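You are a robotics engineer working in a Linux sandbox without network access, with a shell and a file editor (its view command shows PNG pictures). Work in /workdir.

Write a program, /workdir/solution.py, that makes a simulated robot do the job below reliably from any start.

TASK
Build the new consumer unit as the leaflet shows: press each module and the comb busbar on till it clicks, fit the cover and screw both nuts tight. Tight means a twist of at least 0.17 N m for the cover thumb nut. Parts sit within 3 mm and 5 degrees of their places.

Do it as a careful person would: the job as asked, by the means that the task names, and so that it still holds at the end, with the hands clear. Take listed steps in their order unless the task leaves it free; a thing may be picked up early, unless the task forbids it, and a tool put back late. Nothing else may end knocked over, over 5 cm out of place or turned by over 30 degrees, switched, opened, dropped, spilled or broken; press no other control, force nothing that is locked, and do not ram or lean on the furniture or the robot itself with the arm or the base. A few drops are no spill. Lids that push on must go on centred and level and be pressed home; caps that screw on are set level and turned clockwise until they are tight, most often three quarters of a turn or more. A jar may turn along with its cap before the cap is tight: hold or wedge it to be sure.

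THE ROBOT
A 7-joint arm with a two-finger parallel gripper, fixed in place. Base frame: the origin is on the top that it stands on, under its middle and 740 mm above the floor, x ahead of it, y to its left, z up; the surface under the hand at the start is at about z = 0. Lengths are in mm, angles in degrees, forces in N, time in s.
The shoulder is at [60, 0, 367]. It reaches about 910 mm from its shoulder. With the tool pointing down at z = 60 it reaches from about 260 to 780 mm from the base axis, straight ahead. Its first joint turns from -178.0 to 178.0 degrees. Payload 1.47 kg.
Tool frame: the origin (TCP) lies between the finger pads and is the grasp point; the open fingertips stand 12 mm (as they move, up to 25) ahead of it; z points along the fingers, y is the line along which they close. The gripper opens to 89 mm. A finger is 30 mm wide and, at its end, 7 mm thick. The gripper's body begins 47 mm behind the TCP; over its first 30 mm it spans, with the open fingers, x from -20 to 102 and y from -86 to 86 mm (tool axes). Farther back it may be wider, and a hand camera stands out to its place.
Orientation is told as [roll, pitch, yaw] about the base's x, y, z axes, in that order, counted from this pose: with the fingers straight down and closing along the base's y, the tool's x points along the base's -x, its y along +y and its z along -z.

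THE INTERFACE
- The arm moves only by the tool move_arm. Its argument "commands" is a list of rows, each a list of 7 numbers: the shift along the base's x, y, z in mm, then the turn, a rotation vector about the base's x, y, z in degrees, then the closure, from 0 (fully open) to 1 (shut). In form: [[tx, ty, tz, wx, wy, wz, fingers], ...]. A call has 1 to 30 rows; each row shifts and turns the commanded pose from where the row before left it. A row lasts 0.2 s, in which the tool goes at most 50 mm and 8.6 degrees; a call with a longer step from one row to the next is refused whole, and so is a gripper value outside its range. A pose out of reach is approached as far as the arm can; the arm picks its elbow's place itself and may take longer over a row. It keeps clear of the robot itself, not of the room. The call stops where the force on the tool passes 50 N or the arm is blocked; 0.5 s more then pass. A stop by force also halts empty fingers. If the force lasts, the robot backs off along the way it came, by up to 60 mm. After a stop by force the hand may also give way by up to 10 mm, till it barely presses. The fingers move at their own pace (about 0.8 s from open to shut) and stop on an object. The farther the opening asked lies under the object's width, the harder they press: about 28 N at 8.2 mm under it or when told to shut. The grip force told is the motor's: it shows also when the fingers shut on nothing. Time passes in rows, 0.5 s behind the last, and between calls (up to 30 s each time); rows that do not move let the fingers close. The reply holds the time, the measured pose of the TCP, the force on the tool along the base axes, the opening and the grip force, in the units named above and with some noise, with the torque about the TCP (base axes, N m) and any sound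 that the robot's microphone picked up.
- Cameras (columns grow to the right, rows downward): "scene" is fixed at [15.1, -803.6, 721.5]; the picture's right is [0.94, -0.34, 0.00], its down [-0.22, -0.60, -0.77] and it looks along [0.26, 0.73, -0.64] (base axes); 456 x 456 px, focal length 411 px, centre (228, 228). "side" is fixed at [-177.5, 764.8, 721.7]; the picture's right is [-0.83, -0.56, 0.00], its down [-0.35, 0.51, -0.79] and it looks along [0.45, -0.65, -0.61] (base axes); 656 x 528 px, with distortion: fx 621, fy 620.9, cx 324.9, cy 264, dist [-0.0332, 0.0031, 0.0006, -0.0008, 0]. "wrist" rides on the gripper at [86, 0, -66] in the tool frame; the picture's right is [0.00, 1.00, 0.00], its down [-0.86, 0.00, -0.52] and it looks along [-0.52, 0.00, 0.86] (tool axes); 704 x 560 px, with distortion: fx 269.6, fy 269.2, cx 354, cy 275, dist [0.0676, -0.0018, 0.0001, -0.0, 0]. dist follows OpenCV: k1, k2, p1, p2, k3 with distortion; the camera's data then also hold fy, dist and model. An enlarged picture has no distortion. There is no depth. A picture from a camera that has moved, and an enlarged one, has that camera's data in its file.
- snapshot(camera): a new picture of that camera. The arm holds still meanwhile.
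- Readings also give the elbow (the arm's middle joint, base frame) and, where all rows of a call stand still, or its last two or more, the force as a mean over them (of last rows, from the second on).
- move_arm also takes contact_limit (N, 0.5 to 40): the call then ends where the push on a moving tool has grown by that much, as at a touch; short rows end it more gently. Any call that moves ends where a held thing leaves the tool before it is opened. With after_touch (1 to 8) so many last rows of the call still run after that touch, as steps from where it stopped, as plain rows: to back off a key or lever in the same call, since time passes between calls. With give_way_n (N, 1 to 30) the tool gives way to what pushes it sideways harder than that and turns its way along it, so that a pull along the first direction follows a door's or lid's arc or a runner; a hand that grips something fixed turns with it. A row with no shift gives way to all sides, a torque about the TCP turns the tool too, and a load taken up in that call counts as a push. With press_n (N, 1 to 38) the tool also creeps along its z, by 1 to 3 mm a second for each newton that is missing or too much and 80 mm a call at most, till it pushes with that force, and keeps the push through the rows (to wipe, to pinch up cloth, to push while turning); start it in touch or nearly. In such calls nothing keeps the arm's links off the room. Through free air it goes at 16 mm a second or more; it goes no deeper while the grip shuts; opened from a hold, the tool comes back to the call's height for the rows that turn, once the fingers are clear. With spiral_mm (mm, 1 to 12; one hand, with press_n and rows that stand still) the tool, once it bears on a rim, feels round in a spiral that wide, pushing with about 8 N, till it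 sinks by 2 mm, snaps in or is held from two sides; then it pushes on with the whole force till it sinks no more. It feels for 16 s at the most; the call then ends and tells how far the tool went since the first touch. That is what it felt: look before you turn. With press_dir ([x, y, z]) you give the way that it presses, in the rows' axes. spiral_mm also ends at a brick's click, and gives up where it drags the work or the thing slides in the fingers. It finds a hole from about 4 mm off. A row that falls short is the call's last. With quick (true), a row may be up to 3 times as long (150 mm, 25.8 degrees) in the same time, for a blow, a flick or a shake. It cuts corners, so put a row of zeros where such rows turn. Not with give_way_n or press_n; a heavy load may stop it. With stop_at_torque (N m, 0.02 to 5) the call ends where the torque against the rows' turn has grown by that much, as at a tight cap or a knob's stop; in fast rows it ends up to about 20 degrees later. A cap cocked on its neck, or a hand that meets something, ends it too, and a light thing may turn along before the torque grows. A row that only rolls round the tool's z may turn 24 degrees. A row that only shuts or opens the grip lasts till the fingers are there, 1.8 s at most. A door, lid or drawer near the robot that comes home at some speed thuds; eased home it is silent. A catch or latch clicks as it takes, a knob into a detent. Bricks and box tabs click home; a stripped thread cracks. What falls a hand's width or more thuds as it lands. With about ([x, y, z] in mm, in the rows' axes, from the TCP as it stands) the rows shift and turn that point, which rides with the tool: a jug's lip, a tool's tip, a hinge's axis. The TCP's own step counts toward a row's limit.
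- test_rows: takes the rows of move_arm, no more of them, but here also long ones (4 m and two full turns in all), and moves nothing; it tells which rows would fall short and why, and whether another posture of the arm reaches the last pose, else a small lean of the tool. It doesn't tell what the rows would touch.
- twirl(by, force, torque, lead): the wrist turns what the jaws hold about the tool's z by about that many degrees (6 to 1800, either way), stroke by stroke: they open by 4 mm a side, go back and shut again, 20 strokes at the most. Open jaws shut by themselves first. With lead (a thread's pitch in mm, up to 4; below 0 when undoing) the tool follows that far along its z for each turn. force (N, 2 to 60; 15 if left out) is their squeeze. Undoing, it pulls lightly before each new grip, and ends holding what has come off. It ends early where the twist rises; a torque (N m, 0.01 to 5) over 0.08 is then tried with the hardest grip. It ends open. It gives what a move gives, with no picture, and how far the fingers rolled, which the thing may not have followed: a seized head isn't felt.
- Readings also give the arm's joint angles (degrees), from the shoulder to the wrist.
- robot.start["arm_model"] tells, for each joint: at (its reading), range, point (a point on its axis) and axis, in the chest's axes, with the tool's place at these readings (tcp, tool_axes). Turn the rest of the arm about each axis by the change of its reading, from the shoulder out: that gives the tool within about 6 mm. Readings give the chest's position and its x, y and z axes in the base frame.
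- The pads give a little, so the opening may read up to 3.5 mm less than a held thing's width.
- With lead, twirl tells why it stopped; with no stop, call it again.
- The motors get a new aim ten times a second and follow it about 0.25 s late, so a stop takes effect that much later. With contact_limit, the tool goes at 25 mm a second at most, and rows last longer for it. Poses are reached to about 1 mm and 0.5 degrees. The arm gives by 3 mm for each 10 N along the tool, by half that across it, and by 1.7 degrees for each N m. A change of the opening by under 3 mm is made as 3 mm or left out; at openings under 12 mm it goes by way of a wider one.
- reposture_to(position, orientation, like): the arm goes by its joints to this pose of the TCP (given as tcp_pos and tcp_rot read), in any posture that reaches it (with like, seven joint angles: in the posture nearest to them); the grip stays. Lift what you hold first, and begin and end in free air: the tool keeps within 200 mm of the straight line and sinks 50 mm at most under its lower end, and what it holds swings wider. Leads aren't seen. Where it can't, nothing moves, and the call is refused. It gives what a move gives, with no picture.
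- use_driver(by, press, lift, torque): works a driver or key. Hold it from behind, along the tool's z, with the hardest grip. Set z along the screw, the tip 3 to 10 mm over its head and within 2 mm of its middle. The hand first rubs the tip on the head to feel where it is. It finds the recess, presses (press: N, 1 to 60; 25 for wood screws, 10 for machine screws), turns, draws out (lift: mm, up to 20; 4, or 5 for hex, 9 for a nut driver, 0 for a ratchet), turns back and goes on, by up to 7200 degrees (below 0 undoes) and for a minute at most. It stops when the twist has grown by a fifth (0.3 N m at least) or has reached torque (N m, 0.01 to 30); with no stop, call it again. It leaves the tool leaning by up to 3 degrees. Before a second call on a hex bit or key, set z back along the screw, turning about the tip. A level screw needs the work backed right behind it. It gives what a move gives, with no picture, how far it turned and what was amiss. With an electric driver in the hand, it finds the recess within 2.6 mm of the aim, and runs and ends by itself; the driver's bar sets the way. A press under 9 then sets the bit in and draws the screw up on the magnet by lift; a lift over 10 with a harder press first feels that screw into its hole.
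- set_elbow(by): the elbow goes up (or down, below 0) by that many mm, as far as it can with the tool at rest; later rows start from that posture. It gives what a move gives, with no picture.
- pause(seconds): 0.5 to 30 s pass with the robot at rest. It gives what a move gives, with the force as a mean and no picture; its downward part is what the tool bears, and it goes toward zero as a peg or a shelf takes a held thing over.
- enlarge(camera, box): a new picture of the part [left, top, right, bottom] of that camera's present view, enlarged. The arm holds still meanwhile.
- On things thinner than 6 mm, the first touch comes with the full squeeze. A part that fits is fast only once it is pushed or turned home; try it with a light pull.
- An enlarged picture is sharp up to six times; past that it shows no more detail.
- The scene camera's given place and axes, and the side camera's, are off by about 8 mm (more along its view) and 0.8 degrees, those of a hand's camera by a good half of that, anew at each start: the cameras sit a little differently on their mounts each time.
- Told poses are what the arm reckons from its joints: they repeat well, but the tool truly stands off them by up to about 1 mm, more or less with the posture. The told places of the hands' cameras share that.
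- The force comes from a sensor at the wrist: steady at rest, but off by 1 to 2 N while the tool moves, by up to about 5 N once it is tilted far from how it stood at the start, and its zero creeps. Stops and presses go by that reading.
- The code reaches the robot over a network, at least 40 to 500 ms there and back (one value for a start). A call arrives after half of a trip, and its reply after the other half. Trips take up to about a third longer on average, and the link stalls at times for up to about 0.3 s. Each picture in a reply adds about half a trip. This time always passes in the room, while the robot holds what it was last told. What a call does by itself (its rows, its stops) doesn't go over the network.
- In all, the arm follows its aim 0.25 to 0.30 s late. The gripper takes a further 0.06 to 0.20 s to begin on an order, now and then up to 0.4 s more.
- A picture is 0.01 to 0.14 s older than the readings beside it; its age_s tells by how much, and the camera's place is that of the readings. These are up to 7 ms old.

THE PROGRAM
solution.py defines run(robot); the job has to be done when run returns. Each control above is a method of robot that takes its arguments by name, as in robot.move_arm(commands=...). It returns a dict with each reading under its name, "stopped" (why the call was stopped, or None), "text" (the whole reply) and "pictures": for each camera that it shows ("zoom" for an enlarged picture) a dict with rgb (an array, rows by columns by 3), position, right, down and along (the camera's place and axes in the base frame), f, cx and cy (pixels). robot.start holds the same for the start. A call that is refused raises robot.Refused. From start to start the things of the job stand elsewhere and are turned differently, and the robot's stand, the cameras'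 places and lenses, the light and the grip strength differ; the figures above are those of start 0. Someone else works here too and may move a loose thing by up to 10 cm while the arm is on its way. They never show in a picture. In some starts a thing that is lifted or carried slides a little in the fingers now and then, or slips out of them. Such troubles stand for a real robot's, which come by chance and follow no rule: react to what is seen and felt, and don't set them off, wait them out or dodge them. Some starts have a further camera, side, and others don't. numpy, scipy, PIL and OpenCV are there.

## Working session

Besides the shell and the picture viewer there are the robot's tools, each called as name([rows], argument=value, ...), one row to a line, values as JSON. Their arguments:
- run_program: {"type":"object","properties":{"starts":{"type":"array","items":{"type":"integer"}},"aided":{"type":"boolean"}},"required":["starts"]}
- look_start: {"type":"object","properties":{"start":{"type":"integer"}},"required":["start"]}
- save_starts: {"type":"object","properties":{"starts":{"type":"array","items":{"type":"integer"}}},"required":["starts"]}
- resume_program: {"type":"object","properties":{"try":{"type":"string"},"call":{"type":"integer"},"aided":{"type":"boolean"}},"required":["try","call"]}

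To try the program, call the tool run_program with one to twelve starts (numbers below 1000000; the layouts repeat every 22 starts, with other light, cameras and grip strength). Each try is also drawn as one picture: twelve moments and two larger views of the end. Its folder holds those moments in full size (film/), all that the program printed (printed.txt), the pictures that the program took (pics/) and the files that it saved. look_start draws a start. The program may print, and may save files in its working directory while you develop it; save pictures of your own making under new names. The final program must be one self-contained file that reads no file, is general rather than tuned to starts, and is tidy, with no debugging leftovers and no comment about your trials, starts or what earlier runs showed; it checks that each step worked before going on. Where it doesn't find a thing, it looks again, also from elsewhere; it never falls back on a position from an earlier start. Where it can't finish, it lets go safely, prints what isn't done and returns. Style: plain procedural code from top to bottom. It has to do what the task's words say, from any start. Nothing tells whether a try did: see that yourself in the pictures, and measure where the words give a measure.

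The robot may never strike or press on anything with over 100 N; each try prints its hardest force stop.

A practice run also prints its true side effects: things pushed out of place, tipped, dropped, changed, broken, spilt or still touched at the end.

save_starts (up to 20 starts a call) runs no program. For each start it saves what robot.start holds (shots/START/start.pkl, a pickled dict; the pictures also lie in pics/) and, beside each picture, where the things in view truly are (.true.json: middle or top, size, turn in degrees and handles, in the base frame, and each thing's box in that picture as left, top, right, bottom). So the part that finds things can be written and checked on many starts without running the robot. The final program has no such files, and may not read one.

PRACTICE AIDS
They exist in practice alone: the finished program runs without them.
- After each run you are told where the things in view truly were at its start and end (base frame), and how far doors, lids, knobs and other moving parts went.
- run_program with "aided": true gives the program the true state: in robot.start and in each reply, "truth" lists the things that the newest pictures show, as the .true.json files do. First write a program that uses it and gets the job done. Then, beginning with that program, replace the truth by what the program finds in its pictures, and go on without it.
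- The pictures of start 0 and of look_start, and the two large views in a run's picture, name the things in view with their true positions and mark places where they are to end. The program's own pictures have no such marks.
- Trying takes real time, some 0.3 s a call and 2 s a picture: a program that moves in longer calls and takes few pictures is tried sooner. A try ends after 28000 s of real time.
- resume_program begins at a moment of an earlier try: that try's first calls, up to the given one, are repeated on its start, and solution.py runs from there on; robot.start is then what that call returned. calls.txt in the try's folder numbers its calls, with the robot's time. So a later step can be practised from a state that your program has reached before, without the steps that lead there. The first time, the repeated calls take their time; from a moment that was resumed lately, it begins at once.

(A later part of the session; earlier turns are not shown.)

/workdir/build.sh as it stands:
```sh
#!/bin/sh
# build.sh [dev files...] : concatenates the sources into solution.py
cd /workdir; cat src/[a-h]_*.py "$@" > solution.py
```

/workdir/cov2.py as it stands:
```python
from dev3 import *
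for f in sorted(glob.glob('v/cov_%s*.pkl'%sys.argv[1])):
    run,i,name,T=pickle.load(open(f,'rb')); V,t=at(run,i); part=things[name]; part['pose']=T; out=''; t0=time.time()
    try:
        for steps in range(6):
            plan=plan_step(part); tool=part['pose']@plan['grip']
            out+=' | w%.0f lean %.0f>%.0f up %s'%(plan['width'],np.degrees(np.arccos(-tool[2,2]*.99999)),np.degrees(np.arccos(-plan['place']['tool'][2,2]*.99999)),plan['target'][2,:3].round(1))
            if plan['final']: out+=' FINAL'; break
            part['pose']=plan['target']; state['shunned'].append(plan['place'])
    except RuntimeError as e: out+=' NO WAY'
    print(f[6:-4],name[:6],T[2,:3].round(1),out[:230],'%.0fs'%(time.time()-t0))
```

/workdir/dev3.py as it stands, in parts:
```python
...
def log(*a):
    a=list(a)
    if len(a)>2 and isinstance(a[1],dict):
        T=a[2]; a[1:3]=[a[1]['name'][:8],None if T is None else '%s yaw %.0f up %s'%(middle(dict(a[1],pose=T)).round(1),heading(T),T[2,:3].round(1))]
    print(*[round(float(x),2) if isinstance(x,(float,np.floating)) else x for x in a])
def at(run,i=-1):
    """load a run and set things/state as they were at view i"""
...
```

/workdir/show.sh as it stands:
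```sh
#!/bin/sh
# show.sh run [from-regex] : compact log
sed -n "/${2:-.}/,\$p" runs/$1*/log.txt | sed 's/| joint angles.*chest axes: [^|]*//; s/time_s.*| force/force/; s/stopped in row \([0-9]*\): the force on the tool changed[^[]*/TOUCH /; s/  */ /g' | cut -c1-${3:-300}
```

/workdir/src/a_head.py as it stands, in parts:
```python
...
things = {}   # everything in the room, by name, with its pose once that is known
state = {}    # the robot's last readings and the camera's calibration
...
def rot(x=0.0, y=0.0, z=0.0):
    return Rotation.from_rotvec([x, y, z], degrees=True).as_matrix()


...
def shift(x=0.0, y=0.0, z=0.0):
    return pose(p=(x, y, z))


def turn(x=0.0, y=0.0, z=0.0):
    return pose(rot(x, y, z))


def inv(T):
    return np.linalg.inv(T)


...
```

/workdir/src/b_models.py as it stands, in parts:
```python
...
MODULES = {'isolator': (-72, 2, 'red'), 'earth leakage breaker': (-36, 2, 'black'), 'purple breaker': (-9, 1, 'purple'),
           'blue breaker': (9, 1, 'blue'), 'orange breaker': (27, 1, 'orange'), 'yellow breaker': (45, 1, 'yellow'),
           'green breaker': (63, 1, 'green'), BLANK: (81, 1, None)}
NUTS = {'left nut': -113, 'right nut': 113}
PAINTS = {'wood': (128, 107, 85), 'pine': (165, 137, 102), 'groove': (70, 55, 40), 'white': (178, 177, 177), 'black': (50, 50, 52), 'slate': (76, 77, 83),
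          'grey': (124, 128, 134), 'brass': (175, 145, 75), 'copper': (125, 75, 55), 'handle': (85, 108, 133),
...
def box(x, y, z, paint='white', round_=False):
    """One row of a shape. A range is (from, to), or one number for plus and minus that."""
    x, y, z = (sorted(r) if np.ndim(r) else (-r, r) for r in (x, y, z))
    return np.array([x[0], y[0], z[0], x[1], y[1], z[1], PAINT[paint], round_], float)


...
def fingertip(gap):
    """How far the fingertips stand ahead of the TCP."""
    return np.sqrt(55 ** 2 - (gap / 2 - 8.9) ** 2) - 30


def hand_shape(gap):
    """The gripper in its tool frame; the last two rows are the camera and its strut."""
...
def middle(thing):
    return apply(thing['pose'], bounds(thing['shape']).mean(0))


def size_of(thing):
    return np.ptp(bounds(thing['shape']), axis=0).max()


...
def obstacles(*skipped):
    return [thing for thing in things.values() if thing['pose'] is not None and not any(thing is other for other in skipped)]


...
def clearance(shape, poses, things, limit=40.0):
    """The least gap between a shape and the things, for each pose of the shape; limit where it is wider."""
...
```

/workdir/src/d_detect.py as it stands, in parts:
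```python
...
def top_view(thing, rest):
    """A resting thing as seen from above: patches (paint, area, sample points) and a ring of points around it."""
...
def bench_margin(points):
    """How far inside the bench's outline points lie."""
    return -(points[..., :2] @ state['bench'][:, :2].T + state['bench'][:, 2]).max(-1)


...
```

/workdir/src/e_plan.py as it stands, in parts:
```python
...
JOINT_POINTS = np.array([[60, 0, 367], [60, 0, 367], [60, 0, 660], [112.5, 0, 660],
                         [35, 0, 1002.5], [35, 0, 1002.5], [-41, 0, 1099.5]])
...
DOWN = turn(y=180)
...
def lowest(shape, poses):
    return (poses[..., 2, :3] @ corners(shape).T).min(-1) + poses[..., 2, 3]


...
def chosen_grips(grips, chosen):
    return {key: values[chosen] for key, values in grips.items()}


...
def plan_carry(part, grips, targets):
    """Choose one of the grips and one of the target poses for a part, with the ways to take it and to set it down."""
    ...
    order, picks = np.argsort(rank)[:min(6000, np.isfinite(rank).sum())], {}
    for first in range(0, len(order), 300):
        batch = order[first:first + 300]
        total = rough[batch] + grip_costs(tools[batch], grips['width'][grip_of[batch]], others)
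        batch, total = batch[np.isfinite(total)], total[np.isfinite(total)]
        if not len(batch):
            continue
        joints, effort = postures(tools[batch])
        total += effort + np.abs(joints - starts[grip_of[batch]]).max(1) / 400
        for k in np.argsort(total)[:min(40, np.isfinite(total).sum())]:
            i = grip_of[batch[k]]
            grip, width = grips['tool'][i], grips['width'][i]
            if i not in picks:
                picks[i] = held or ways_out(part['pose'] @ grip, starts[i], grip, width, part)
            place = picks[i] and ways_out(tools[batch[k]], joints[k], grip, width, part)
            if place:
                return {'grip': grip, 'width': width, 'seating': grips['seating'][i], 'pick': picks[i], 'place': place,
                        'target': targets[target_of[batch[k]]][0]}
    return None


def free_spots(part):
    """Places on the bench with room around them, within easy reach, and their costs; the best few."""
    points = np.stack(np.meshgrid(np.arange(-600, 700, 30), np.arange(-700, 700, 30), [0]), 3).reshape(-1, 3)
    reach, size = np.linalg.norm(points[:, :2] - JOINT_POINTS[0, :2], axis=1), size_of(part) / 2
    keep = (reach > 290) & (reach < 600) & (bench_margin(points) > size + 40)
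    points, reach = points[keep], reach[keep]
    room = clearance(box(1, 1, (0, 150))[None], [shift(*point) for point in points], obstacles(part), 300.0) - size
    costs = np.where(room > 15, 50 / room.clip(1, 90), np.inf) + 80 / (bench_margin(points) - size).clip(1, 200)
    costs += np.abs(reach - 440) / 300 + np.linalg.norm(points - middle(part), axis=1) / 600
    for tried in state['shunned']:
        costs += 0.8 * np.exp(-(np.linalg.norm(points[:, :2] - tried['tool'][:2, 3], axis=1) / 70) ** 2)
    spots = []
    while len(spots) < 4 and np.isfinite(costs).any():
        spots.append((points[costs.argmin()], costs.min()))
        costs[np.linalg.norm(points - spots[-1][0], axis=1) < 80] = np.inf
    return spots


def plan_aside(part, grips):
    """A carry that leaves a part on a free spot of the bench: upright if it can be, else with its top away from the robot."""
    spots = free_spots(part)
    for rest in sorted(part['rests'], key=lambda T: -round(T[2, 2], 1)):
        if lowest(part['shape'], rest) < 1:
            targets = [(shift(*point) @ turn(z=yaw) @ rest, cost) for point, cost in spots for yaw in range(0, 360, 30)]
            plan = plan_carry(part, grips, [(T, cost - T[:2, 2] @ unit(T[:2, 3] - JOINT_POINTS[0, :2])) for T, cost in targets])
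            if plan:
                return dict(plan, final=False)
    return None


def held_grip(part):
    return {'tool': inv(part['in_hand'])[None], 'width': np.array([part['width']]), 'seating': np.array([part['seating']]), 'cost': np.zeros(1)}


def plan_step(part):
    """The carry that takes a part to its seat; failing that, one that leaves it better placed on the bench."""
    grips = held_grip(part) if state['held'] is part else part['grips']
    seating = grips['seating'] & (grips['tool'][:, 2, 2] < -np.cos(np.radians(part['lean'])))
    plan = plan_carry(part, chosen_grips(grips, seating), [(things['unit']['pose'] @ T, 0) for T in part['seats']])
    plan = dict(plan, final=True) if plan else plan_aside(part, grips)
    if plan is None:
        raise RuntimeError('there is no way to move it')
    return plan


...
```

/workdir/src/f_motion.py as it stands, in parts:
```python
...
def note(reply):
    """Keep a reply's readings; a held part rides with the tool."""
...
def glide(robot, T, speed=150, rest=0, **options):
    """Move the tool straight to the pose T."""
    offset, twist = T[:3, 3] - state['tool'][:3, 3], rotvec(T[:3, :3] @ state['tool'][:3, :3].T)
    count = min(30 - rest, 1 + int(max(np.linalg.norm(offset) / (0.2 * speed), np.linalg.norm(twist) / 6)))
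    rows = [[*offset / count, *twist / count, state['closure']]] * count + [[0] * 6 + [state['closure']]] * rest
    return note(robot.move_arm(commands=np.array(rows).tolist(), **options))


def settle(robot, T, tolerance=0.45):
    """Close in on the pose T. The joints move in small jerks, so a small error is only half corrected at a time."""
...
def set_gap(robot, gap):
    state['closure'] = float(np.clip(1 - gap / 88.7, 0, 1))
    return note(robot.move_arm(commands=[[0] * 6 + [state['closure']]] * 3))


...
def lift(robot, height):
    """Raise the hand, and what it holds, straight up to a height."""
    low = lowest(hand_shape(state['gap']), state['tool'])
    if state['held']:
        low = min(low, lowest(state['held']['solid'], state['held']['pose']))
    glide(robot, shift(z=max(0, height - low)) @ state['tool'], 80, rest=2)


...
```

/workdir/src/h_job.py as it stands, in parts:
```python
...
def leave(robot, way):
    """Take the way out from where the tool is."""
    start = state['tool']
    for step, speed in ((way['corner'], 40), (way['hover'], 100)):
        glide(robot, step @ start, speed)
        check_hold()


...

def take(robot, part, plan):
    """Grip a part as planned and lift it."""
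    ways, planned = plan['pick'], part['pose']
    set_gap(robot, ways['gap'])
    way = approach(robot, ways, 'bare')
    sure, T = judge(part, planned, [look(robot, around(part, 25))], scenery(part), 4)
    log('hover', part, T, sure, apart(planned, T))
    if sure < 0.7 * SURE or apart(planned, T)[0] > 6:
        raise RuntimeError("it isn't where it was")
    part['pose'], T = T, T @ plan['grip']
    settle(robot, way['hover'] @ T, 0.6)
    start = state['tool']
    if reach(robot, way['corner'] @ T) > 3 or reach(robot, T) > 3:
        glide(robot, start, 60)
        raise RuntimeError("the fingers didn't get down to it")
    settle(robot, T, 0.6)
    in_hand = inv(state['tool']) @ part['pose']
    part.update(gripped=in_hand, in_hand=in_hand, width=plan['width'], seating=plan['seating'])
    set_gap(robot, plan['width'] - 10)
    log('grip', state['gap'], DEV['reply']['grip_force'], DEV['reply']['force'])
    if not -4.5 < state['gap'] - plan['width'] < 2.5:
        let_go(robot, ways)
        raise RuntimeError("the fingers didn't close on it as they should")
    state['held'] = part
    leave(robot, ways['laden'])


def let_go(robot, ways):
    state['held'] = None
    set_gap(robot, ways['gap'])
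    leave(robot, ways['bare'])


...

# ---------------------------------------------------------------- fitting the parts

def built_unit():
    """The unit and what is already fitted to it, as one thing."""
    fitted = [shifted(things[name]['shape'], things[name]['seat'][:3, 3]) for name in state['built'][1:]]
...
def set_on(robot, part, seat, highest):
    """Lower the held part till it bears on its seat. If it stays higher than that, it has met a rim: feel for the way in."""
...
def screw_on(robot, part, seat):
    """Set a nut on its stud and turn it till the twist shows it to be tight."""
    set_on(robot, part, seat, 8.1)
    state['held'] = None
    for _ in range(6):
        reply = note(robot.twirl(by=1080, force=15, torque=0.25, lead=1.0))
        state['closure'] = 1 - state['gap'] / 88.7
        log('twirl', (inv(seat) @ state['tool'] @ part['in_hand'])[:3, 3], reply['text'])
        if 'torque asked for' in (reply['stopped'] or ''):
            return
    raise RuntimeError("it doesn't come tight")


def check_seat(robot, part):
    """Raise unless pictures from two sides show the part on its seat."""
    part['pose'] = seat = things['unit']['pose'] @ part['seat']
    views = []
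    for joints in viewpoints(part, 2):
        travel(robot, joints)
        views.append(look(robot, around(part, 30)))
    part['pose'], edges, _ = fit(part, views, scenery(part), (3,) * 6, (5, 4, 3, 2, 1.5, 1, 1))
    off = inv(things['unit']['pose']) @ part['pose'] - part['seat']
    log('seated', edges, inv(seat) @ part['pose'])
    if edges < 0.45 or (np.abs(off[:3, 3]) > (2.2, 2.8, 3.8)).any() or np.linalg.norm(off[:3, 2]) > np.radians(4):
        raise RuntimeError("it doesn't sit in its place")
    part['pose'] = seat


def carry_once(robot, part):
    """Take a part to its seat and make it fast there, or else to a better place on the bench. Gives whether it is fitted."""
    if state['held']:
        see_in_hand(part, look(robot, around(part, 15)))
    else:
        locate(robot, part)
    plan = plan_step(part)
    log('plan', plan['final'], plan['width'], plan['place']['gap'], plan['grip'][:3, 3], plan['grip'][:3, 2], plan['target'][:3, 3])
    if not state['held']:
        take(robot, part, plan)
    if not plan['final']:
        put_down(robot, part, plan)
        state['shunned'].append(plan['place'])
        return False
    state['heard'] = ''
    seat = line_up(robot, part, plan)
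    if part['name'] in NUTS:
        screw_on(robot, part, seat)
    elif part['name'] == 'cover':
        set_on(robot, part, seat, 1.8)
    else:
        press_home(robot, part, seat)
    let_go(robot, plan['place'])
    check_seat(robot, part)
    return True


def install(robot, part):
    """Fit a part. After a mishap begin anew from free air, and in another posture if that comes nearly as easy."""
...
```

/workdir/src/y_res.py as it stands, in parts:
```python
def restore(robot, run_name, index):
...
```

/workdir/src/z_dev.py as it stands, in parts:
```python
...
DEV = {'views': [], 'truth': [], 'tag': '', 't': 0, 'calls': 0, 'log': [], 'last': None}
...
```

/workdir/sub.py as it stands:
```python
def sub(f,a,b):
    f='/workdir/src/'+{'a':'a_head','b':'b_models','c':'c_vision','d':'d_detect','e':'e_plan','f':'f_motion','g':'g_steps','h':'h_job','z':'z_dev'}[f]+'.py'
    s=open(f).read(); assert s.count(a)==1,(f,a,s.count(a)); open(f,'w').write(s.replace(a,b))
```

```bash
cd /workdir && cat src/y_res.py src/y_run.py; cat > e1.py <<'EOF'
from sub import sub
sub('h',"(2.2, 2.8, 3.8)","(2.8, 2.8, 3.8)")
sub('h','''    """Set a nut on its stud and turn it till the twist shows it to be tight."""
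    set_on(robot, part, seat, 8.1)
    state['held'] = None
    for _ in range(6):
        reply = note(robot.twirl(by=1080, force=15, torque=0.25, lead=1.0))
        state['closure'] = 1 - state['gap'] / 88.7
        log('twirl', (inv(seat) @ state['tool'] @ part['in_hand'])[:3, 3], reply['text'])
        if 'torque asked for' in (reply['stopped'] or ''):
            return
''','''    """Set a nut on its stud and turn it till the twist shows it to be tight. Each bout of strokes begins centred anew."""
    set_on(robot, part, seat, 8.1)
    state['held'], start, turns = None, state['tool'], 0
    for _ in range(16):
        reply = note(robot.twirl(by=1080, force=15, torque=0.25, lead=PITCH))
        state['closure'], turns = 1 - state['gap'] / 88.7, turns + abs(reply['fingers rolled']) / 360
        log('twirl', (inv(seat) @ state['tool'] @ part['in_hand'])[:3, 3], reply['text'])
        if 'torque asked for' in (reply['stopped'] or ''):
            return
        set_gap(robot, part['width'] + 14)
        glide(robot, shift(z=-min(turns * PITCH, 6)) @ start, rest=2)
''')
sub('b',"""NUTS = {'left nut': -113, 'right nut': 113}
""","""NUTS, PITCH = {'left nut': -113, 'right nut': 113}, 1.0
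""")
sub('e',"""        total += effort + np.abs(joints - starts[grip_of[batch]]).max(1) / 400
""","""        total += effort + np.abs(joints - starts[grip_of[batch]]).max(1) / 400
        if part['name'] in NUTS:
            total += np.abs(joints[:, 6] - 80) / 60  # from here the wrist has room for its strokes
""")
s=open('src/e_plan.py').read()
a=s.index('def free_spots'); b=s.index('def plan_aside')
s=s[:a]+'''def spot_costs(part, points):
    """What places on the bench cost for being cramped, awkward to reach, near its edge or near earlier tries."""
    reach, size = np.linalg.norm(points[:, :2] - JOINT_POINTS[0, :2], axis=1), size_of(part) / 2
    room = clearance(box(1, 1, (0, 150))[None], [shift(*point) for point in points], obstacles(part), 300.0) - size
    costs = 50 / room.clip(15, 90) + (15 - room).clip(0) / 10 + 80 / (bench_margin(points) - size).clip(20, 200) + np.abs(reach - 440) / 300
    for tried in state['shunned']:
        costs += 0.8 * np.exp(-(np.linalg.norm(points[:, :2] - tried['tool'][:2, 3], axis=1) / 70) ** 2)
    return costs, (room > 15) & (reach > 290) & (reach < 600) & (bench_margin(points) > size + 40)


def free_spots(part):
    """Places on the bench with room around them, within easy reach, and their costs; the best few."""
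    points = np.stack(np.meshgrid(np.arange(-600, 700, 30), np.arange(-700, 700, 30), [0]), 3).reshape(-1, 3)
    costs, free = spot_costs(part, points)
    costs = np.where(free, costs + np.linalg.norm(points - middle(part), axis=1) / 600, np.inf)
    spots = []
    while len(spots) < 4 and np.isfinite(costs).any():
        spots.append((points[costs.argmin()], costs.min()))
        costs[np.linalg.norm(points - spots[-1][0], axis=1) < 80] = np.inf
    return spots


'''+s[b:]
open('src/e_plan.py','w').write(s)
sub('e',"return dict(plan, final=False)","return dict(plan, kind='aside')")
sub('e','''def held_grip(part):''','''def plan_slide(part):
    """A way to draw a part that can't be gripped where it lies along the bench, with the fingertips on its top."""
    T, centre, touches = part['pose'], middle(part), []
    tops = np.vstack([points[:16] for paint, _, points in top_view(part, T)[0] if paint == part['paint']])
    for top, yaw, lean in itertools.product(tops, range(0, 360, 30), range(-60, 61, 20)):
        tool = shift(*top + (0, 0, 2.5)) @ turn(z=yaw) @ DOWN @ turn(y=lean) @ shift(15 * np.sign(lean), 0, -fingertip(8))
        touches.append((inv(T) @ tool, 0.0, False, 4 * np.linalg.norm((top - centre)[:2]) / size_of(part)))
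    grips = dict(zip(('tool', 'width', 'seating', 'cost'), map(np.array, zip(*touches))))
    grips = chosen_grips(grips, clearance(hand_shape(20), grips['tool'], [dict(part, pose=np.eye(4))], 3.0) > 1.2)
    steps = np.array([rot(z=yaw) @ (50, 0, 0) for yaw in range(0, 360, 15)])
    gaps = clearance(part['solid'], [shift(*share * step) @ T for step in steps for share in np.linspace(0, 1, 6)], obstacles(part), 2.0)
    clear = (gaps.reshape(-1, 6).min(1) > gaps[0] - 1) & (bench_margin(centre + steps) > bench_margin(centre).clip(None, 60))
    costs = 5 * spot_costs(part, (centre + steps) * (1, 1, 0))[0]
    plan = plan_carry(part, grips, [(shift(*step) @ T, cost) for step, cost in zip(steps[clear], costs[clear])])
    return plan and dict(plan, kind='slide')


def held_grip(part):''')
sub('e','''    plan = dict(plan, final=True) if plan else plan_aside(part, grips)
''','''    plan = dict(plan, kind='seat') if plan else plan_aside(part, grips)
    if plan is None and not state['held'] and lowest(part['solid'], part['pose']) < 4:
        plan = plan_slide(part)
''')
sub('h','''def take(robot, part, plan):
    """Grip a part as planned and lift it."""
''','''def go_down(robot, part, plan):
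    """Bring the open fingers to a part as planned, after a last look at it."""
''')
sub('h','''    settle(robot, T, 0.6)
    in_hand =''','''    settle(robot, T, 0.6)


def take(robot, part, plan):
    """Grip a part as planned and lift it."""
    go_down(robot, part, plan)
    in_hand =''')
sub('h','''        let_go(robot, ways)
        raise RuntimeError("the fingers didn't close on it as they should")
    state['held'] = part
    leave(robot, ways['laden'])
''','''        let_go(robot, plan['pick'])
        raise RuntimeError("the fingers didn't close on it as they should")
    state['held'] = part
    leave(robot, plan['pick']['laden'])
''')
sub('h','''

# ---------------------------------------------------------------- fitting the parts
''','''

def slide(robot, part, plan):
    """Draw a part along the bench under the fingertips."""
    go_down(robot, part, plan)
    if reach(robot, shift(z=-9) @ state['tool'], 3):
        step = (plan['target'] - part['pose'])[:3, 3]
        rows = [[0] * 6 + [state['closure']]] * 3 + [[*step / 12, 0, 0, 0, state['closure']]] * 12
        note(robot.move_arm(commands=np.array(rows).tolist(), press_n=8, press_dir=[0, 0, -1]))
        log('slid', DEV['reply']['text'])
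        part['pose'] = plan['target']
    leave(robot, plan['place']['bare'])


# ---------------------------------------------------------------- fitting the parts
''')
sub('h','''    if not state['held']:
        take(robot, part, plan)
    if not plan['final']:
''','''    if plan['kind'] == 'slide':
        slide(robot, part, plan)
        return False
    if not state['held']:
        take(robot, part, plan)
    if plan['kind'] == 'aside':
''')
sub('h',"log('plan', plan['final'],","log('plan', plan['kind'],")
EOF
python3 e1.py; sed -i "s/plan\['final'\]/(plan['kind']=='seat')/g" cov.py cov2.py; sed -i "s/out+=' | w%.0f/out+=' | '+plan['kind']+' w%.0f/" cov2.py
cat > t4.py <<'EOF'
from dev3 import *
for k,(run,i) in enumerate((('025_start145',106),('024_start134',140),('024_start122',58))):
    V,t=at(run,i); part=things[V[i]['tag']]; pickle.dump((run,i,part['name'],part['pose']),open('v/cov_3_%d.pkl'%k,'wb'))
EOF
python3 t4.py; (python3 cov2.py 3 > st1.txt 2>&1 & (python3 cov2.py 1_32; python3 cov2.py 1_42;  python3 cov2.py 1_51; python3 cov2.py 2_33) > st2.txt 2>&1; wait; cat st1.txt st2.txt)
```

```text
def restore(robot, run_name, index):
    import pickle
    begin(robot)
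    o = pickle.load(open(f'/workdir/runs/{run_name}/o.pkl', 'rb')); v = o['views'][index]
    for k in ('white', 'bench', 'camera_offset', 'lens', 'height_slack'): state[k] = o['state'][k]
    state['mount'], state['built'] = v['mount'], list(o['views'][min(index + 1, len(o['views']) - 1)]['built'])
    for n, t in o['things'].items():
        if n not in things: things[n] = t
        things[n]['pose'] = v['poses'].get(n)
        if 'seat' in t: things[n]['seat'] = t['seat']
    state['closure'] = float(np.clip(1 - state['gap'] / 88.7, 0, 1))
    if v['held']:
        part = things[v['held']]; part.update(in_hand=inv(v['tool']) @ part['pose'], width=part['seating_width']); state['held'] = part
        state['closure'] = 1 - (part['width'] - 10) / 88.7
def run(robot):
    state.update(held=None, heard='', closure=1 - 35 / 88.7)
    note(robot.start)
    g = np.array([80.36, 7.32, 0.04, 168.01, -10.78, -40.57, 1.45])
    def go(like, use=True):
        T = arm(like[None])[0][0]
        angles = Rotation.from_matrix((T @ DOWN)[:3, :3]).as_euler('xyz', degrees=True)
        try:
            note(robot.reposture_to(position=T[:3, 3].tolist(), orientation=angles.tolist(), **({'like': like.tolist()} if use else {})))
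            print('ok', like.round(), state['joints'].round())
        except robot.Refused as e:
            print('refused', like.round(), e)
    q = state['joints']
    T = arm(g[None])[0][0]
    print(robot.test_rows(commands=[[*(T[:3, 3] - state['tool'][:3, 3]), *rotvec(T[:3, :3] @ state['tool'][:3, :3].T), state['closure']]])['text'][:500])
    for f in np.linspace(0, 1, 9)[1:]:
        go(q + f * (g - q))
    T = arm(g[None])[0][0]
    r = glide(robot, T); print(r['text'][:400], apart(T, state['tool']))
3_0 cover [-0.  0.  1.]  | slide w0 lean 20>20 up [-0.  0.  1.] | seat w16 lean 30>30 up [-0. -0.  1.] FINAL 1s
3_1 blue b [-1. -0. -0.]  | slide w0 lean 20>20 up [-1. -0. -0.] | slide w0 lean 20>20 up [-1. -0. -0.] | aside w46 lean 15>15 up [-1.  0.  0.] | aside w45 lean 45>45 up [0. 0. 1.] | seat w45 lean 0>0 up [-0. -0.  1.] FINAL 3s
3_2 earth  [-0.  -0.3 -0.9]  NO WAY 1s
1_32 busbar [0. 1. 0.]  | slide w0 lean 0>0 up [0. 1. 0.] | aside w16 lean 0>61 up [0.  0.5 0.9] | seat w16 lean 14>15 up [-0. -0.  1.] FINAL 2s
1_42 blanki [0. 0. 1.]  | slide w0 lean 40>40 up [0. 0. 1.] | aside w18 lean 30>30 up [0. 0. 1.] | seat w45 lean 0>0 up [-0. -0.  1.] FINAL 5s
1_51 busbar [0. 1. 0.]  | slide w0 lean 0>0 up [0. 1. 0.] | slide w0 lean 0>0 up [0. 1. 0.] | slide w0 lean 0>0 up [0. 1. 0.] | slide w0 lean 20>20 up [0. 1. 0.] | slide w0 lean 40>40 up [0. 1. 0.] | slide w0 lean 40>40 up [0. 1. 0.] 5s
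2_33 yellow [1. 0. 0.]  | slide w0 lean 20>20 up [1. 0. 0.] | aside w45 lean 45>45 up [0. 0. 1.] | seat w45 lean 0>0 up [-0. -0.  1.] FINAL 1s
```

```bash
cd /workdir && cat > src/y_run.py <<'EOF'
RESUME = ('025_start145', 104)
def run(robot):
    restore(robot, *RESUME)
    for name in [*MODULES, 'busbar', 'cover', *NUTS]:
        if name not in state['built']:
            log('=====', name); install(robot, things[name])
    lift(robot, 200)
EOF
sed -i "s/width=part\['seating_width'\])/width=v['gap'], seating=True, gripped=inv(v['tool']) @ part['pose'])/" src/y_res.py; ./build.sh src/y_res.py src/y_run.py src/z_dev.py; sed -n 520,523p runs/025_start145/calls.txt
```

```text
520 982.9 s enlarge
521 985.1 s reposture_to
522 985.2 s enlarge
523 989.0 s move_arm
```

resume_program(try="025_start145", call=521, aided=true)

```text
start 145: the program ran to its end; ended at 980 s after 0 calls; force stops 0; side effects: none; picture: runs/026_start145/film.png
truly, at the start (base frame, mm): consumer unit cover middle [492.0, 618.0, 41.0], turned 12.0 degrees; red isolator switch middle [250.0, 725.0, 38.0], turned 94.0 degrees; earth leakage breaker middle [359.0, -111.0, 18.0], turned 30.0 degrees; purple toggle breaker middle [223.0, 92.0, 46.0], turned -82.0 degrees; blue toggle breaker middle [134.0, 479.0, 46.0], turned -112.0 degrees; orange toggle breaker middle [244.0, -59.0, 46.0], turned -82.0 degrees; yellow toggle breaker middle [190.0, 621.0, 46.0], turned -112.0 degrees; green toggle breaker middle [229.0, 48.0, 46.0], turned -82.0 degrees; grey blanking module middle [150.0, 521.0, 41.0], turned -112.0 degrees; comb busbar middle [257.0, -202.0, 8.0], turned 95.0 degrees; cover thumb nut middle [572.0, -13.0, 11.0], turned -112.0 degrees; cover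 thumb nut middle [470.0, 34.0, 11.0], turned 123.0 degrees; consumer unit leaflet middle [616.0, 239.0, 133.0], turned -93.0 degrees; grooved block middle [370.0, 50.0, 8.0], turned -90.0 degrees
truly, at the end (base frame, mm): consumer unit cover middle [550.0, 617.0, 41.0], turned 12.0 degrees; red isolator switch middle [310.0, 372.0, 67.0], turned -90.0 degrees; earth leakage breaker middle [310.0, 336.0, 67.0], turned -90.0 degrees; purple toggle breaker middle [310.0, 309.0, 67.0], turned -90.0 degrees; blue toggle breaker middle [310.0, 291.0, 67.0], turned -90.0 degrees; orange toggle breaker middle [310.0, 273.0, 67.0], turned -90.0 degrees; yellow toggle breaker middle [310.0, 255.0, 67.0], turned -90.0 degrees; green toggle breaker middle [310.0, 237.0, 67.0], turned -90.0 degrees; grey blanking module middle [310.0, 219.0, 62.0], turned -90.0 degrees; comb busbar middle [270.0, 282.0, 79.0], turned -90.0 degrees; cover thumb nut middle [572.0, -13.0, 11.0], turned -112.0 degrees; cover thumb nut middle [470.0, 34.0, 11.0], turned 123.0 degrees; slotted stand middle [162.0, 550.0, 11.0], turned -112.0 degrees; consumer unit leaflet middle [616.0, 239.0, 133.0], turned -93.0 degrees
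Traceback (most recent call last):
  File "solution.py", line 1622, in run
    _run(Spy(robot))
    ~~~~^^^^^^^^^^^^
  File "solution.py", line 1567, in run
    restore(robot, *RESUME)
    ~~~~~~~^^^^^^^^^^^^^^^^
  File "solution.py", line 1553, in restore
    begin(robot)
    ~~~~~^^^^^^^
  File "solution.py", line 1121, in begin
    picture = robot.start['pictures']['wrist']
              ~~~~~~~~~~~~~~~~~~~~~~~^^^^^^^^^
KeyError: 'wrist'

[0 v-1 0s] cpu 5.12 built 0
```

```bash
cd /workdir && sed -i "s/^    begin(robot)$/    robot.start.setdefault('pictures', {}).setdefault('wrist', {'f': 1, 'cx': 1, 'cy': 1, 'position': np.zeros(3)}); begin(robot)/" src/y_res.py && ./build.sh src/y_res.py src/y_run.py src/z_dev.py
```

```text
(no output)
```

resume_program(try="025_start145", call=521, aided=true)

```text
start 145: the program ran to its end; ended at 1603 s after 189 calls; force stops 0; side effects: none; picture: runs/027_start145/film.png
truly, at the start (base frame, mm): consumer unit cover middle [492.0, 618.0, 41.0], turned 12.0 degrees; red isolator switch middle [250.0, 725.0, 38.0], turned 94.0 degrees; earth leakage breaker middle [359.0, -111.0, 18.0], turned 30.0 degrees; purple toggle breaker middle [223.0, 92.0, 46.0], turned -82.0 degrees; blue toggle breaker middle [134.0, 479.0, 46.0], turned -112.0 degrees; orange toggle breaker middle [244.0, -59.0, 46.0], turned -82.0 degrees; yellow toggle breaker middle [190.0, 621.0, 46.0], turned -112.0 degrees; green toggle breaker middle [229.0, 48.0, 46.0], turned -82.0 degrees; grey blanking module middle [150.0, 521.0, 41.0], turned -112.0 degrees; comb busbar middle [257.0, -202.0, 8.0], turned 95.0 degrees; cover thumb nut middle [572.0, -13.0, 11.0], turned -112.0 degrees; cover thumb nut middle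 [470.0, 34.0, 11.0], turned 123.0 degrees; consumer unit leaflet middle [616.0, 239.0, 133.0], turned -93.0 degrees; grooved block middle [370.0, 50.0, 8.0], turned -90.0 degrees
truly, at the end (base frame, mm): consumer unit cover middle [310.0, 300.0, 67.0], turned -90.0 degrees; red isolator switch middle [310.0, 372.0, 67.0], turned -90.0 degrees; earth leakage breaker middle [310.0, 336.0, 67.0], turned -90.0 degrees; purple toggle breaker middle [310.0, 309.0, 67.0], turned -90.0 degrees; blue toggle breaker middle [310.0, 291.0, 67.0], turned -90.0 degrees; orange toggle breaker middle [310.0, 273.0, 67.0], turned -90.0 degrees; yellow toggle breaker middle [310.0, 255.0, 67.0], turned -90.0 degrees; green toggle breaker middle [310.0, 237.0, 67.0], turned -90.0 degrees; grey blanking module middle [310.0, 219.0, 62.0], turned -90.0 degrees; comb busbar middle [270.0, 282.0, 79.0], turned -90.0 degrees; cover thumb nut middle [310.0, 413.0, 104.0], turned -154.0 degrees; cover thumb nut middle [310.0, 187.0, 104.0], turned 96.0 degrees; grooved block middle [370.0, 50.0, 8.0], turned -90.0 degrees; slotted stand middle [234.0, 17.0, 11.0], turned -82.0 degrees; consumer unit leaflet middle [616.0, 239.0, 133.0], turned -93.0 degrees; slotted stand middle [162.0, 550.0, 11.0], turned -112.0 degrees
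[189 v33 1603s] cpu 22.78 built 12
```

```bash
cd /workdir && ./show.sh 027_start145 . 260 | grep -v "in hand\|lowered"; grep -h "\] twirl" runs/027_start145/log.txt | sed 's/| force.*joint angles/ J/; s/| elbow.*fingers rolled/ rolled/' | cut -c1-260
```

```text
[0 v-1 0s] ===== cover
[4 v1 989s] find cover [549.8 617.4 40.7] yaw 12 up [-0. 0. 1.] 0.83
[4 v1 989s] plan slide 0.00 20.00 [-21. -22.8 97.5] [ 0.3 0.1 -0.9] [501.3 630.5 0.1]
[7 v2 998s] hover cover [550.4 617.6 40.8] yaw 12 up [0. 0. 1.] 0.75 [0.9 0.4]
[14 v2 1011s] reach TOUCH 7.12
[15 v2 1014s] slid force: [1.3, -0.4, 6.6] | torque: [-0.2, -0.17, -0.03] | finger_gap: 20.3 | grip_force: 1.3 
[21 v4 1024s] find cover [506.9 631.8 40.8] yaw 10 up [ 0. -0. 1.] 0.73
[21 v4 1024s] plan slide 0.00 20.00 [ 8. -53.6 97.5] [ 0.3 -0.1 -0.9] [456.9 631.8 0.2]
[24 v5 1031s] hover cover [507.5 631.7 40.8] yaw 10 up [0. 0. 1.] 0.76 [0.8 0.4]
[30 v5 1042s] reach TOUCH 7.54
[31 v5 1046s] slid force: [1.8, -0.2, 7.9] | torque: [-0.15, -0.13, 0.02] | finger_gap: 20.0 | grip_force: 0.5 
[37 v7 1053s] find cover [463.6 635.3 40.9] yaw 8 up [0. 0. 1.] 0.74
[37 v7 1053s] plan seat 15.70 23.70 [-14.5 46. 99.2] [ 0.5 0. -0.9] [309.6 300.7 26. ]
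[41 v8 1063s] hover cover [462.9 635.7 40.9] yaw 8 up [-0. 0. 1.] 0.55 [1.2 0.5]
[47 v8 1076s] grip 16.00 25.90 [-0.9, -0.3, 0.8]
[52 v9 1083s] sight 0.60 [ 0.7 -1. 0. ] off [-0.7 1.1 94.6] [-0.3 0.1 -0.3]
[58 v10 1091s] sight 0.39 [0.2 0.6 0.2] off [ 1.2 -0.9 44.7] [-0. 0. 0.2]
[62 v11 1096s] sight 0.49 [0.6 0.4 0.2] off [ 0.1 0.2 17.6] [-0. -0.2 0.5]
[67 v11 1103s] reach TOUCH 2.74
[74 v13 1114s] seated 0.79 [ 0.4 -0. 1.2] [-0.6 -0.2 -0. ]
[74 v13 1114s] ===== left nut
[78 v15 1121s] find left nut [572. -12.4 10.1] yaw -83 up [-0. 0. 1.] 0.71
[78 v15 1121s] plan aside 25.00 45.00 [ 5.1 0. 34.8] [-0.3 -0. -1. ] [ 510. -100. 0.]
[81 v16 1126s] hover left nut [571.6 -12.7 10.1] yaw -83 up [-0. 0. 1.] 0.72 [0.5 0. ]
[91 v16 1142s] grip 24.80 26.40 [-0.7, 0.5, -0.1]
[99 v17 1156s] reach TOUCH 3.54
[99 v17 1156s] put -0.46
[106 v19 1168s] find left nut [ 509.6 -100.5 9.6] yaw -120 up [-0. -0. 1.] 0.83
[106 v19 1168s] plan seat 25.00 33.00 [ 0. 0. 37.5] [ 0. 0. -1.] [309.9 413.7 92.7]
[109 v20 1173s] hover left nut [ 509.3 -100.8 9.6] yaw -120 up [-0. -0. 1.] 0.76 [0.4 0.1]
[113 v20 1182s] grip 24.80 24.10 [-0.8, 0.6, 0.0]
[118 v21 1190s] sight 0.83 [ 0.6 -0.5 -0.1] off [-0.3 0.3 44.5] [-0. 0. 0.1]
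[120 v22 1192s] sight 0.93 [ 0.4 -0.8 -0.2] off [ 0. 0.7 30.8] [-0. -0. 0.1]
[126 v23 1198s] sight 0.92 [ 0.2 -0.9 -0.2] off [-0.1 0.8 14.1] [-0. -0.1 0.1]
[131 v23 1205s] reach TOUCH 8.55
[132 v23 1267s] twirl [-0.2 0.5 3.6] force: [-0.3, 0.7, 0.1] | mean force: [-0.4, 0.63, 0.12] | torque: [-0.12, -0.03, -0.01] | finger_gap: 38.0 | grip_force: 0.1 | fingers rolled: 990.0 | strokes: 7
[135 v23 1336s] twirl [-0.8 0.6 1.7] force: [-0.3, 0.6, 0.0] | mean force: [-0.26, 0.64, 0.16] | torque: [-0.1, -0.02, 0.0] | finger_gap: 37.6 | grip_force: 0.0 | fingers rolled: 990.0 | strokes: 7
[138 v23 1367s] STOP twirl the twist at the wrist rose to the torque asked for [309.2, 413.4, 131.5] 37.60
[138 v23 1367s] twirl [ 0.5 -0.3 1.4] force: [-0.2, 0.6, 0.0] | mean force: [-0.17, 0.56, 0.06] | torque: [-0.1, -0.01, 0.0] | finger_gap: 37.6 | grip_force: 0.1 | fingers rolled: 167.0 | strokes: 4 | stopped: the twist at the wrist rose to the torque asked fo
[145 v25 1378s] seated 0.96 [ 0.3 -0.1 0.6] [ 0.1 -0.7 -0. ]
[145 v25 1378s] ===== right nut
[149 v27 1388s] find right nu [469.9 34.1 10.1] yaw 150 up [-0. -0. 1.] 0.80
[149 v27 1388s] plan seat 25.00 45.00 [ 0. 0. 35.5] [ 0. 0. -1.] [309.4 187.7 92.5]
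[152 v28 1393s] hover right nu [469.5 33.8 10.1] yaw 150 up [-0. -0. 1.] 0.77 [0.5 0. ]
[157 v28 1404s] grip 24.80 26.20 [-0.4, 0.3, 0.3]
[161 v29 1409s] sight 0.83 [0.6 0.4 0.2] off [ 0.5 -0.5 44. ] [-0. 0.2 -0.1]
[167 v30 1416s] sight 0.79 [0.6 0.4 0.3] off [-0.2 0.4 30.8] [-0.1 0.2 -0.1]
[170 v31 1419s] sight 0.81 [0.4 0.2 0.3] off [ 0.3 -0.5 13.4] [-0.1 0.2 -0.1]
[173 v31 1423s] reach TOUCH 11.26
[174 v31 1431s] STOP move_arm stopped in row 6: it sank and bears again, or is held from two sides; the commanded pose is now the measured one [308.6, 187.5, 134.7] 24.80
[174 v31 1431s] press 8 {'spiral_mm': 3} [-0.3, 0.1, 1.1] force: [-0.3, 0.1, 1.1] | mean force: [-1.18, -0.6, 7.22] | torque: [-0.08, -0.01, -0.01] | finger_gap: 24.8 | grip_force: 26.1 | stopped in row 6: it sank and bears again, or is held from two sides; th
[174 v31 1431s] at [ 0.7 -0.1 5.7]
[175 v31 1493s] twirl [-0.2 -1. 2.6] force: [-0.4, 0.6, 0.0] | mean force: [-0.41, 0.55, 0.06] | torque: [-0.09, -0.04, -0.02] | finger_gap: 37.6 | grip_force: 0.0 | fingers rolled: 990.0 | strokes: 7
[178 v31 1562s] twirl [-0.5 0.3 0.7] force: [-0.3, 0.4, -0.1] | mean force: [-0.33, 0.47, -0.03] | torque: [-0.07, -0.01, -0.01] | finger_gap: 37.6 | grip_force: 0.0 | fingers rolled: 990.0 | strokes: 7
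[181 v31 1593s] STOP twirl the twist at the wrist rose to the torque asked for [310.1, 187.2, 128.8] 37.60
[181 v31 1593s] twirl [-0.7 -0.2 -0.2] force: [-0.2, 0.4, 0.0] | mean force: [-0.25, 0.4, -0.05] | torque: [-0.06, -0.01, -0.01] | finger_gap: 37.6 | grip_force: 0.1 | fingers rolled: 192.0 | strokes: 4 | stopped: the twist at the wrist rose to the torque aske
[188 v33 1602s] seated 0.99 [-0.4 0.1 0.8] [-0.2 -1.3 0. ]
[189 v33 1603s] cpu 22.78 built 12
[132 v23 1267s] twirl [-0.2  0.5  3.6] time_s: 1266.8 | tcp_pos: [309.6, 413.0, 133.7] | tcp_rot: [0.3, 0.2, 59.5]  J: [68.6, 21.0, -9.7, 125.5, 6.7, 34.2, 174.4]  rolled: 990.0 | strokes: 7
[135 v23 1336s] twirl [-0.8  0.6  1.7] time_s: 1336.3 | tcp_pos: [309.6, 413.3, 131.8] | tcp_rot: [-0.2, -0.4, 59.7]  J: [68.7, 21.1, -9.6, 126.0, 5.9, 32.9, 175.1]  rolled: 990.0 | strokes: 7
[138 v23 1367s] twirl [ 0.5 -0.3  1.4] time_s: 1367.4 | tcp_pos: [309.2, 413.4, 131.5] | tcp_rot: [0.0, -0.3, -159.0]  J: [43.3, 21.8, 15.5, 125.4, -9.9, 34.1, 45.0]  rolled: 167.0 | strokes: 4 | stopped: the twist at the wrist rose to the torque asked for
[175 v31 1493s] twirl [-0.2 -1.   2.6] time_s: 1493.0 | tcp_pos: [309.7, 187.9, 131.6] | tcp_rot: [-0.9, 0.1, 59.9]  J: [10.7, -4.8, 27.7, 161.3, 3.5, 22.7, 155.3]  rolled: 990.0 | strokes: 7
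[178 v31 1562s] twirl [-0.5  0.3  0.7] time_s: 1561.5 | tcp_pos: [308.9, 186.6, 129.7] | tcp_rot: [-1.4, -0.3, 59.6]  J: [7.1, -5.0, 31.7, 162.1, 4.0, 21.4, 155.3]  rolled: 990.0 | strokes: 7
[181 v31 1593s] twirl [-0.7 -0.2 -0.2] time_s: 1593.0 | tcp_pos: [310.1, 187.2, 128.8] | tcp_rot: [0.0, 1.3, 171.9]  J: [16.0, -4.2, 22.0, 161.9, 1.6, 21.1, 44.5]  rolled: 192.0 | strokes: 4 | stopped: the twist at the wrist rose to the torque asked for
```

```bash
cd /workdir && cp -r src old/src_027
cat > src/z_slide.py <<'EOF'

# dev only: force slides
_plan_step, SLID = plan_step, set()
def plan_step(part):
    if not state['held'] and part['name'] not in SLID and lowest(part['solid'], part['pose']) < 4:
        SLID.add(part['name'])
        if np.random.default_rng().random() < 0.6:
            plan = plan_slide(part)
            if plan: return plan
    return _plan_step(part)
EOF
./build.sh src/z_dev.py src/z_slide.py; python3 -c "import solution"
```

```text
(no output)
```

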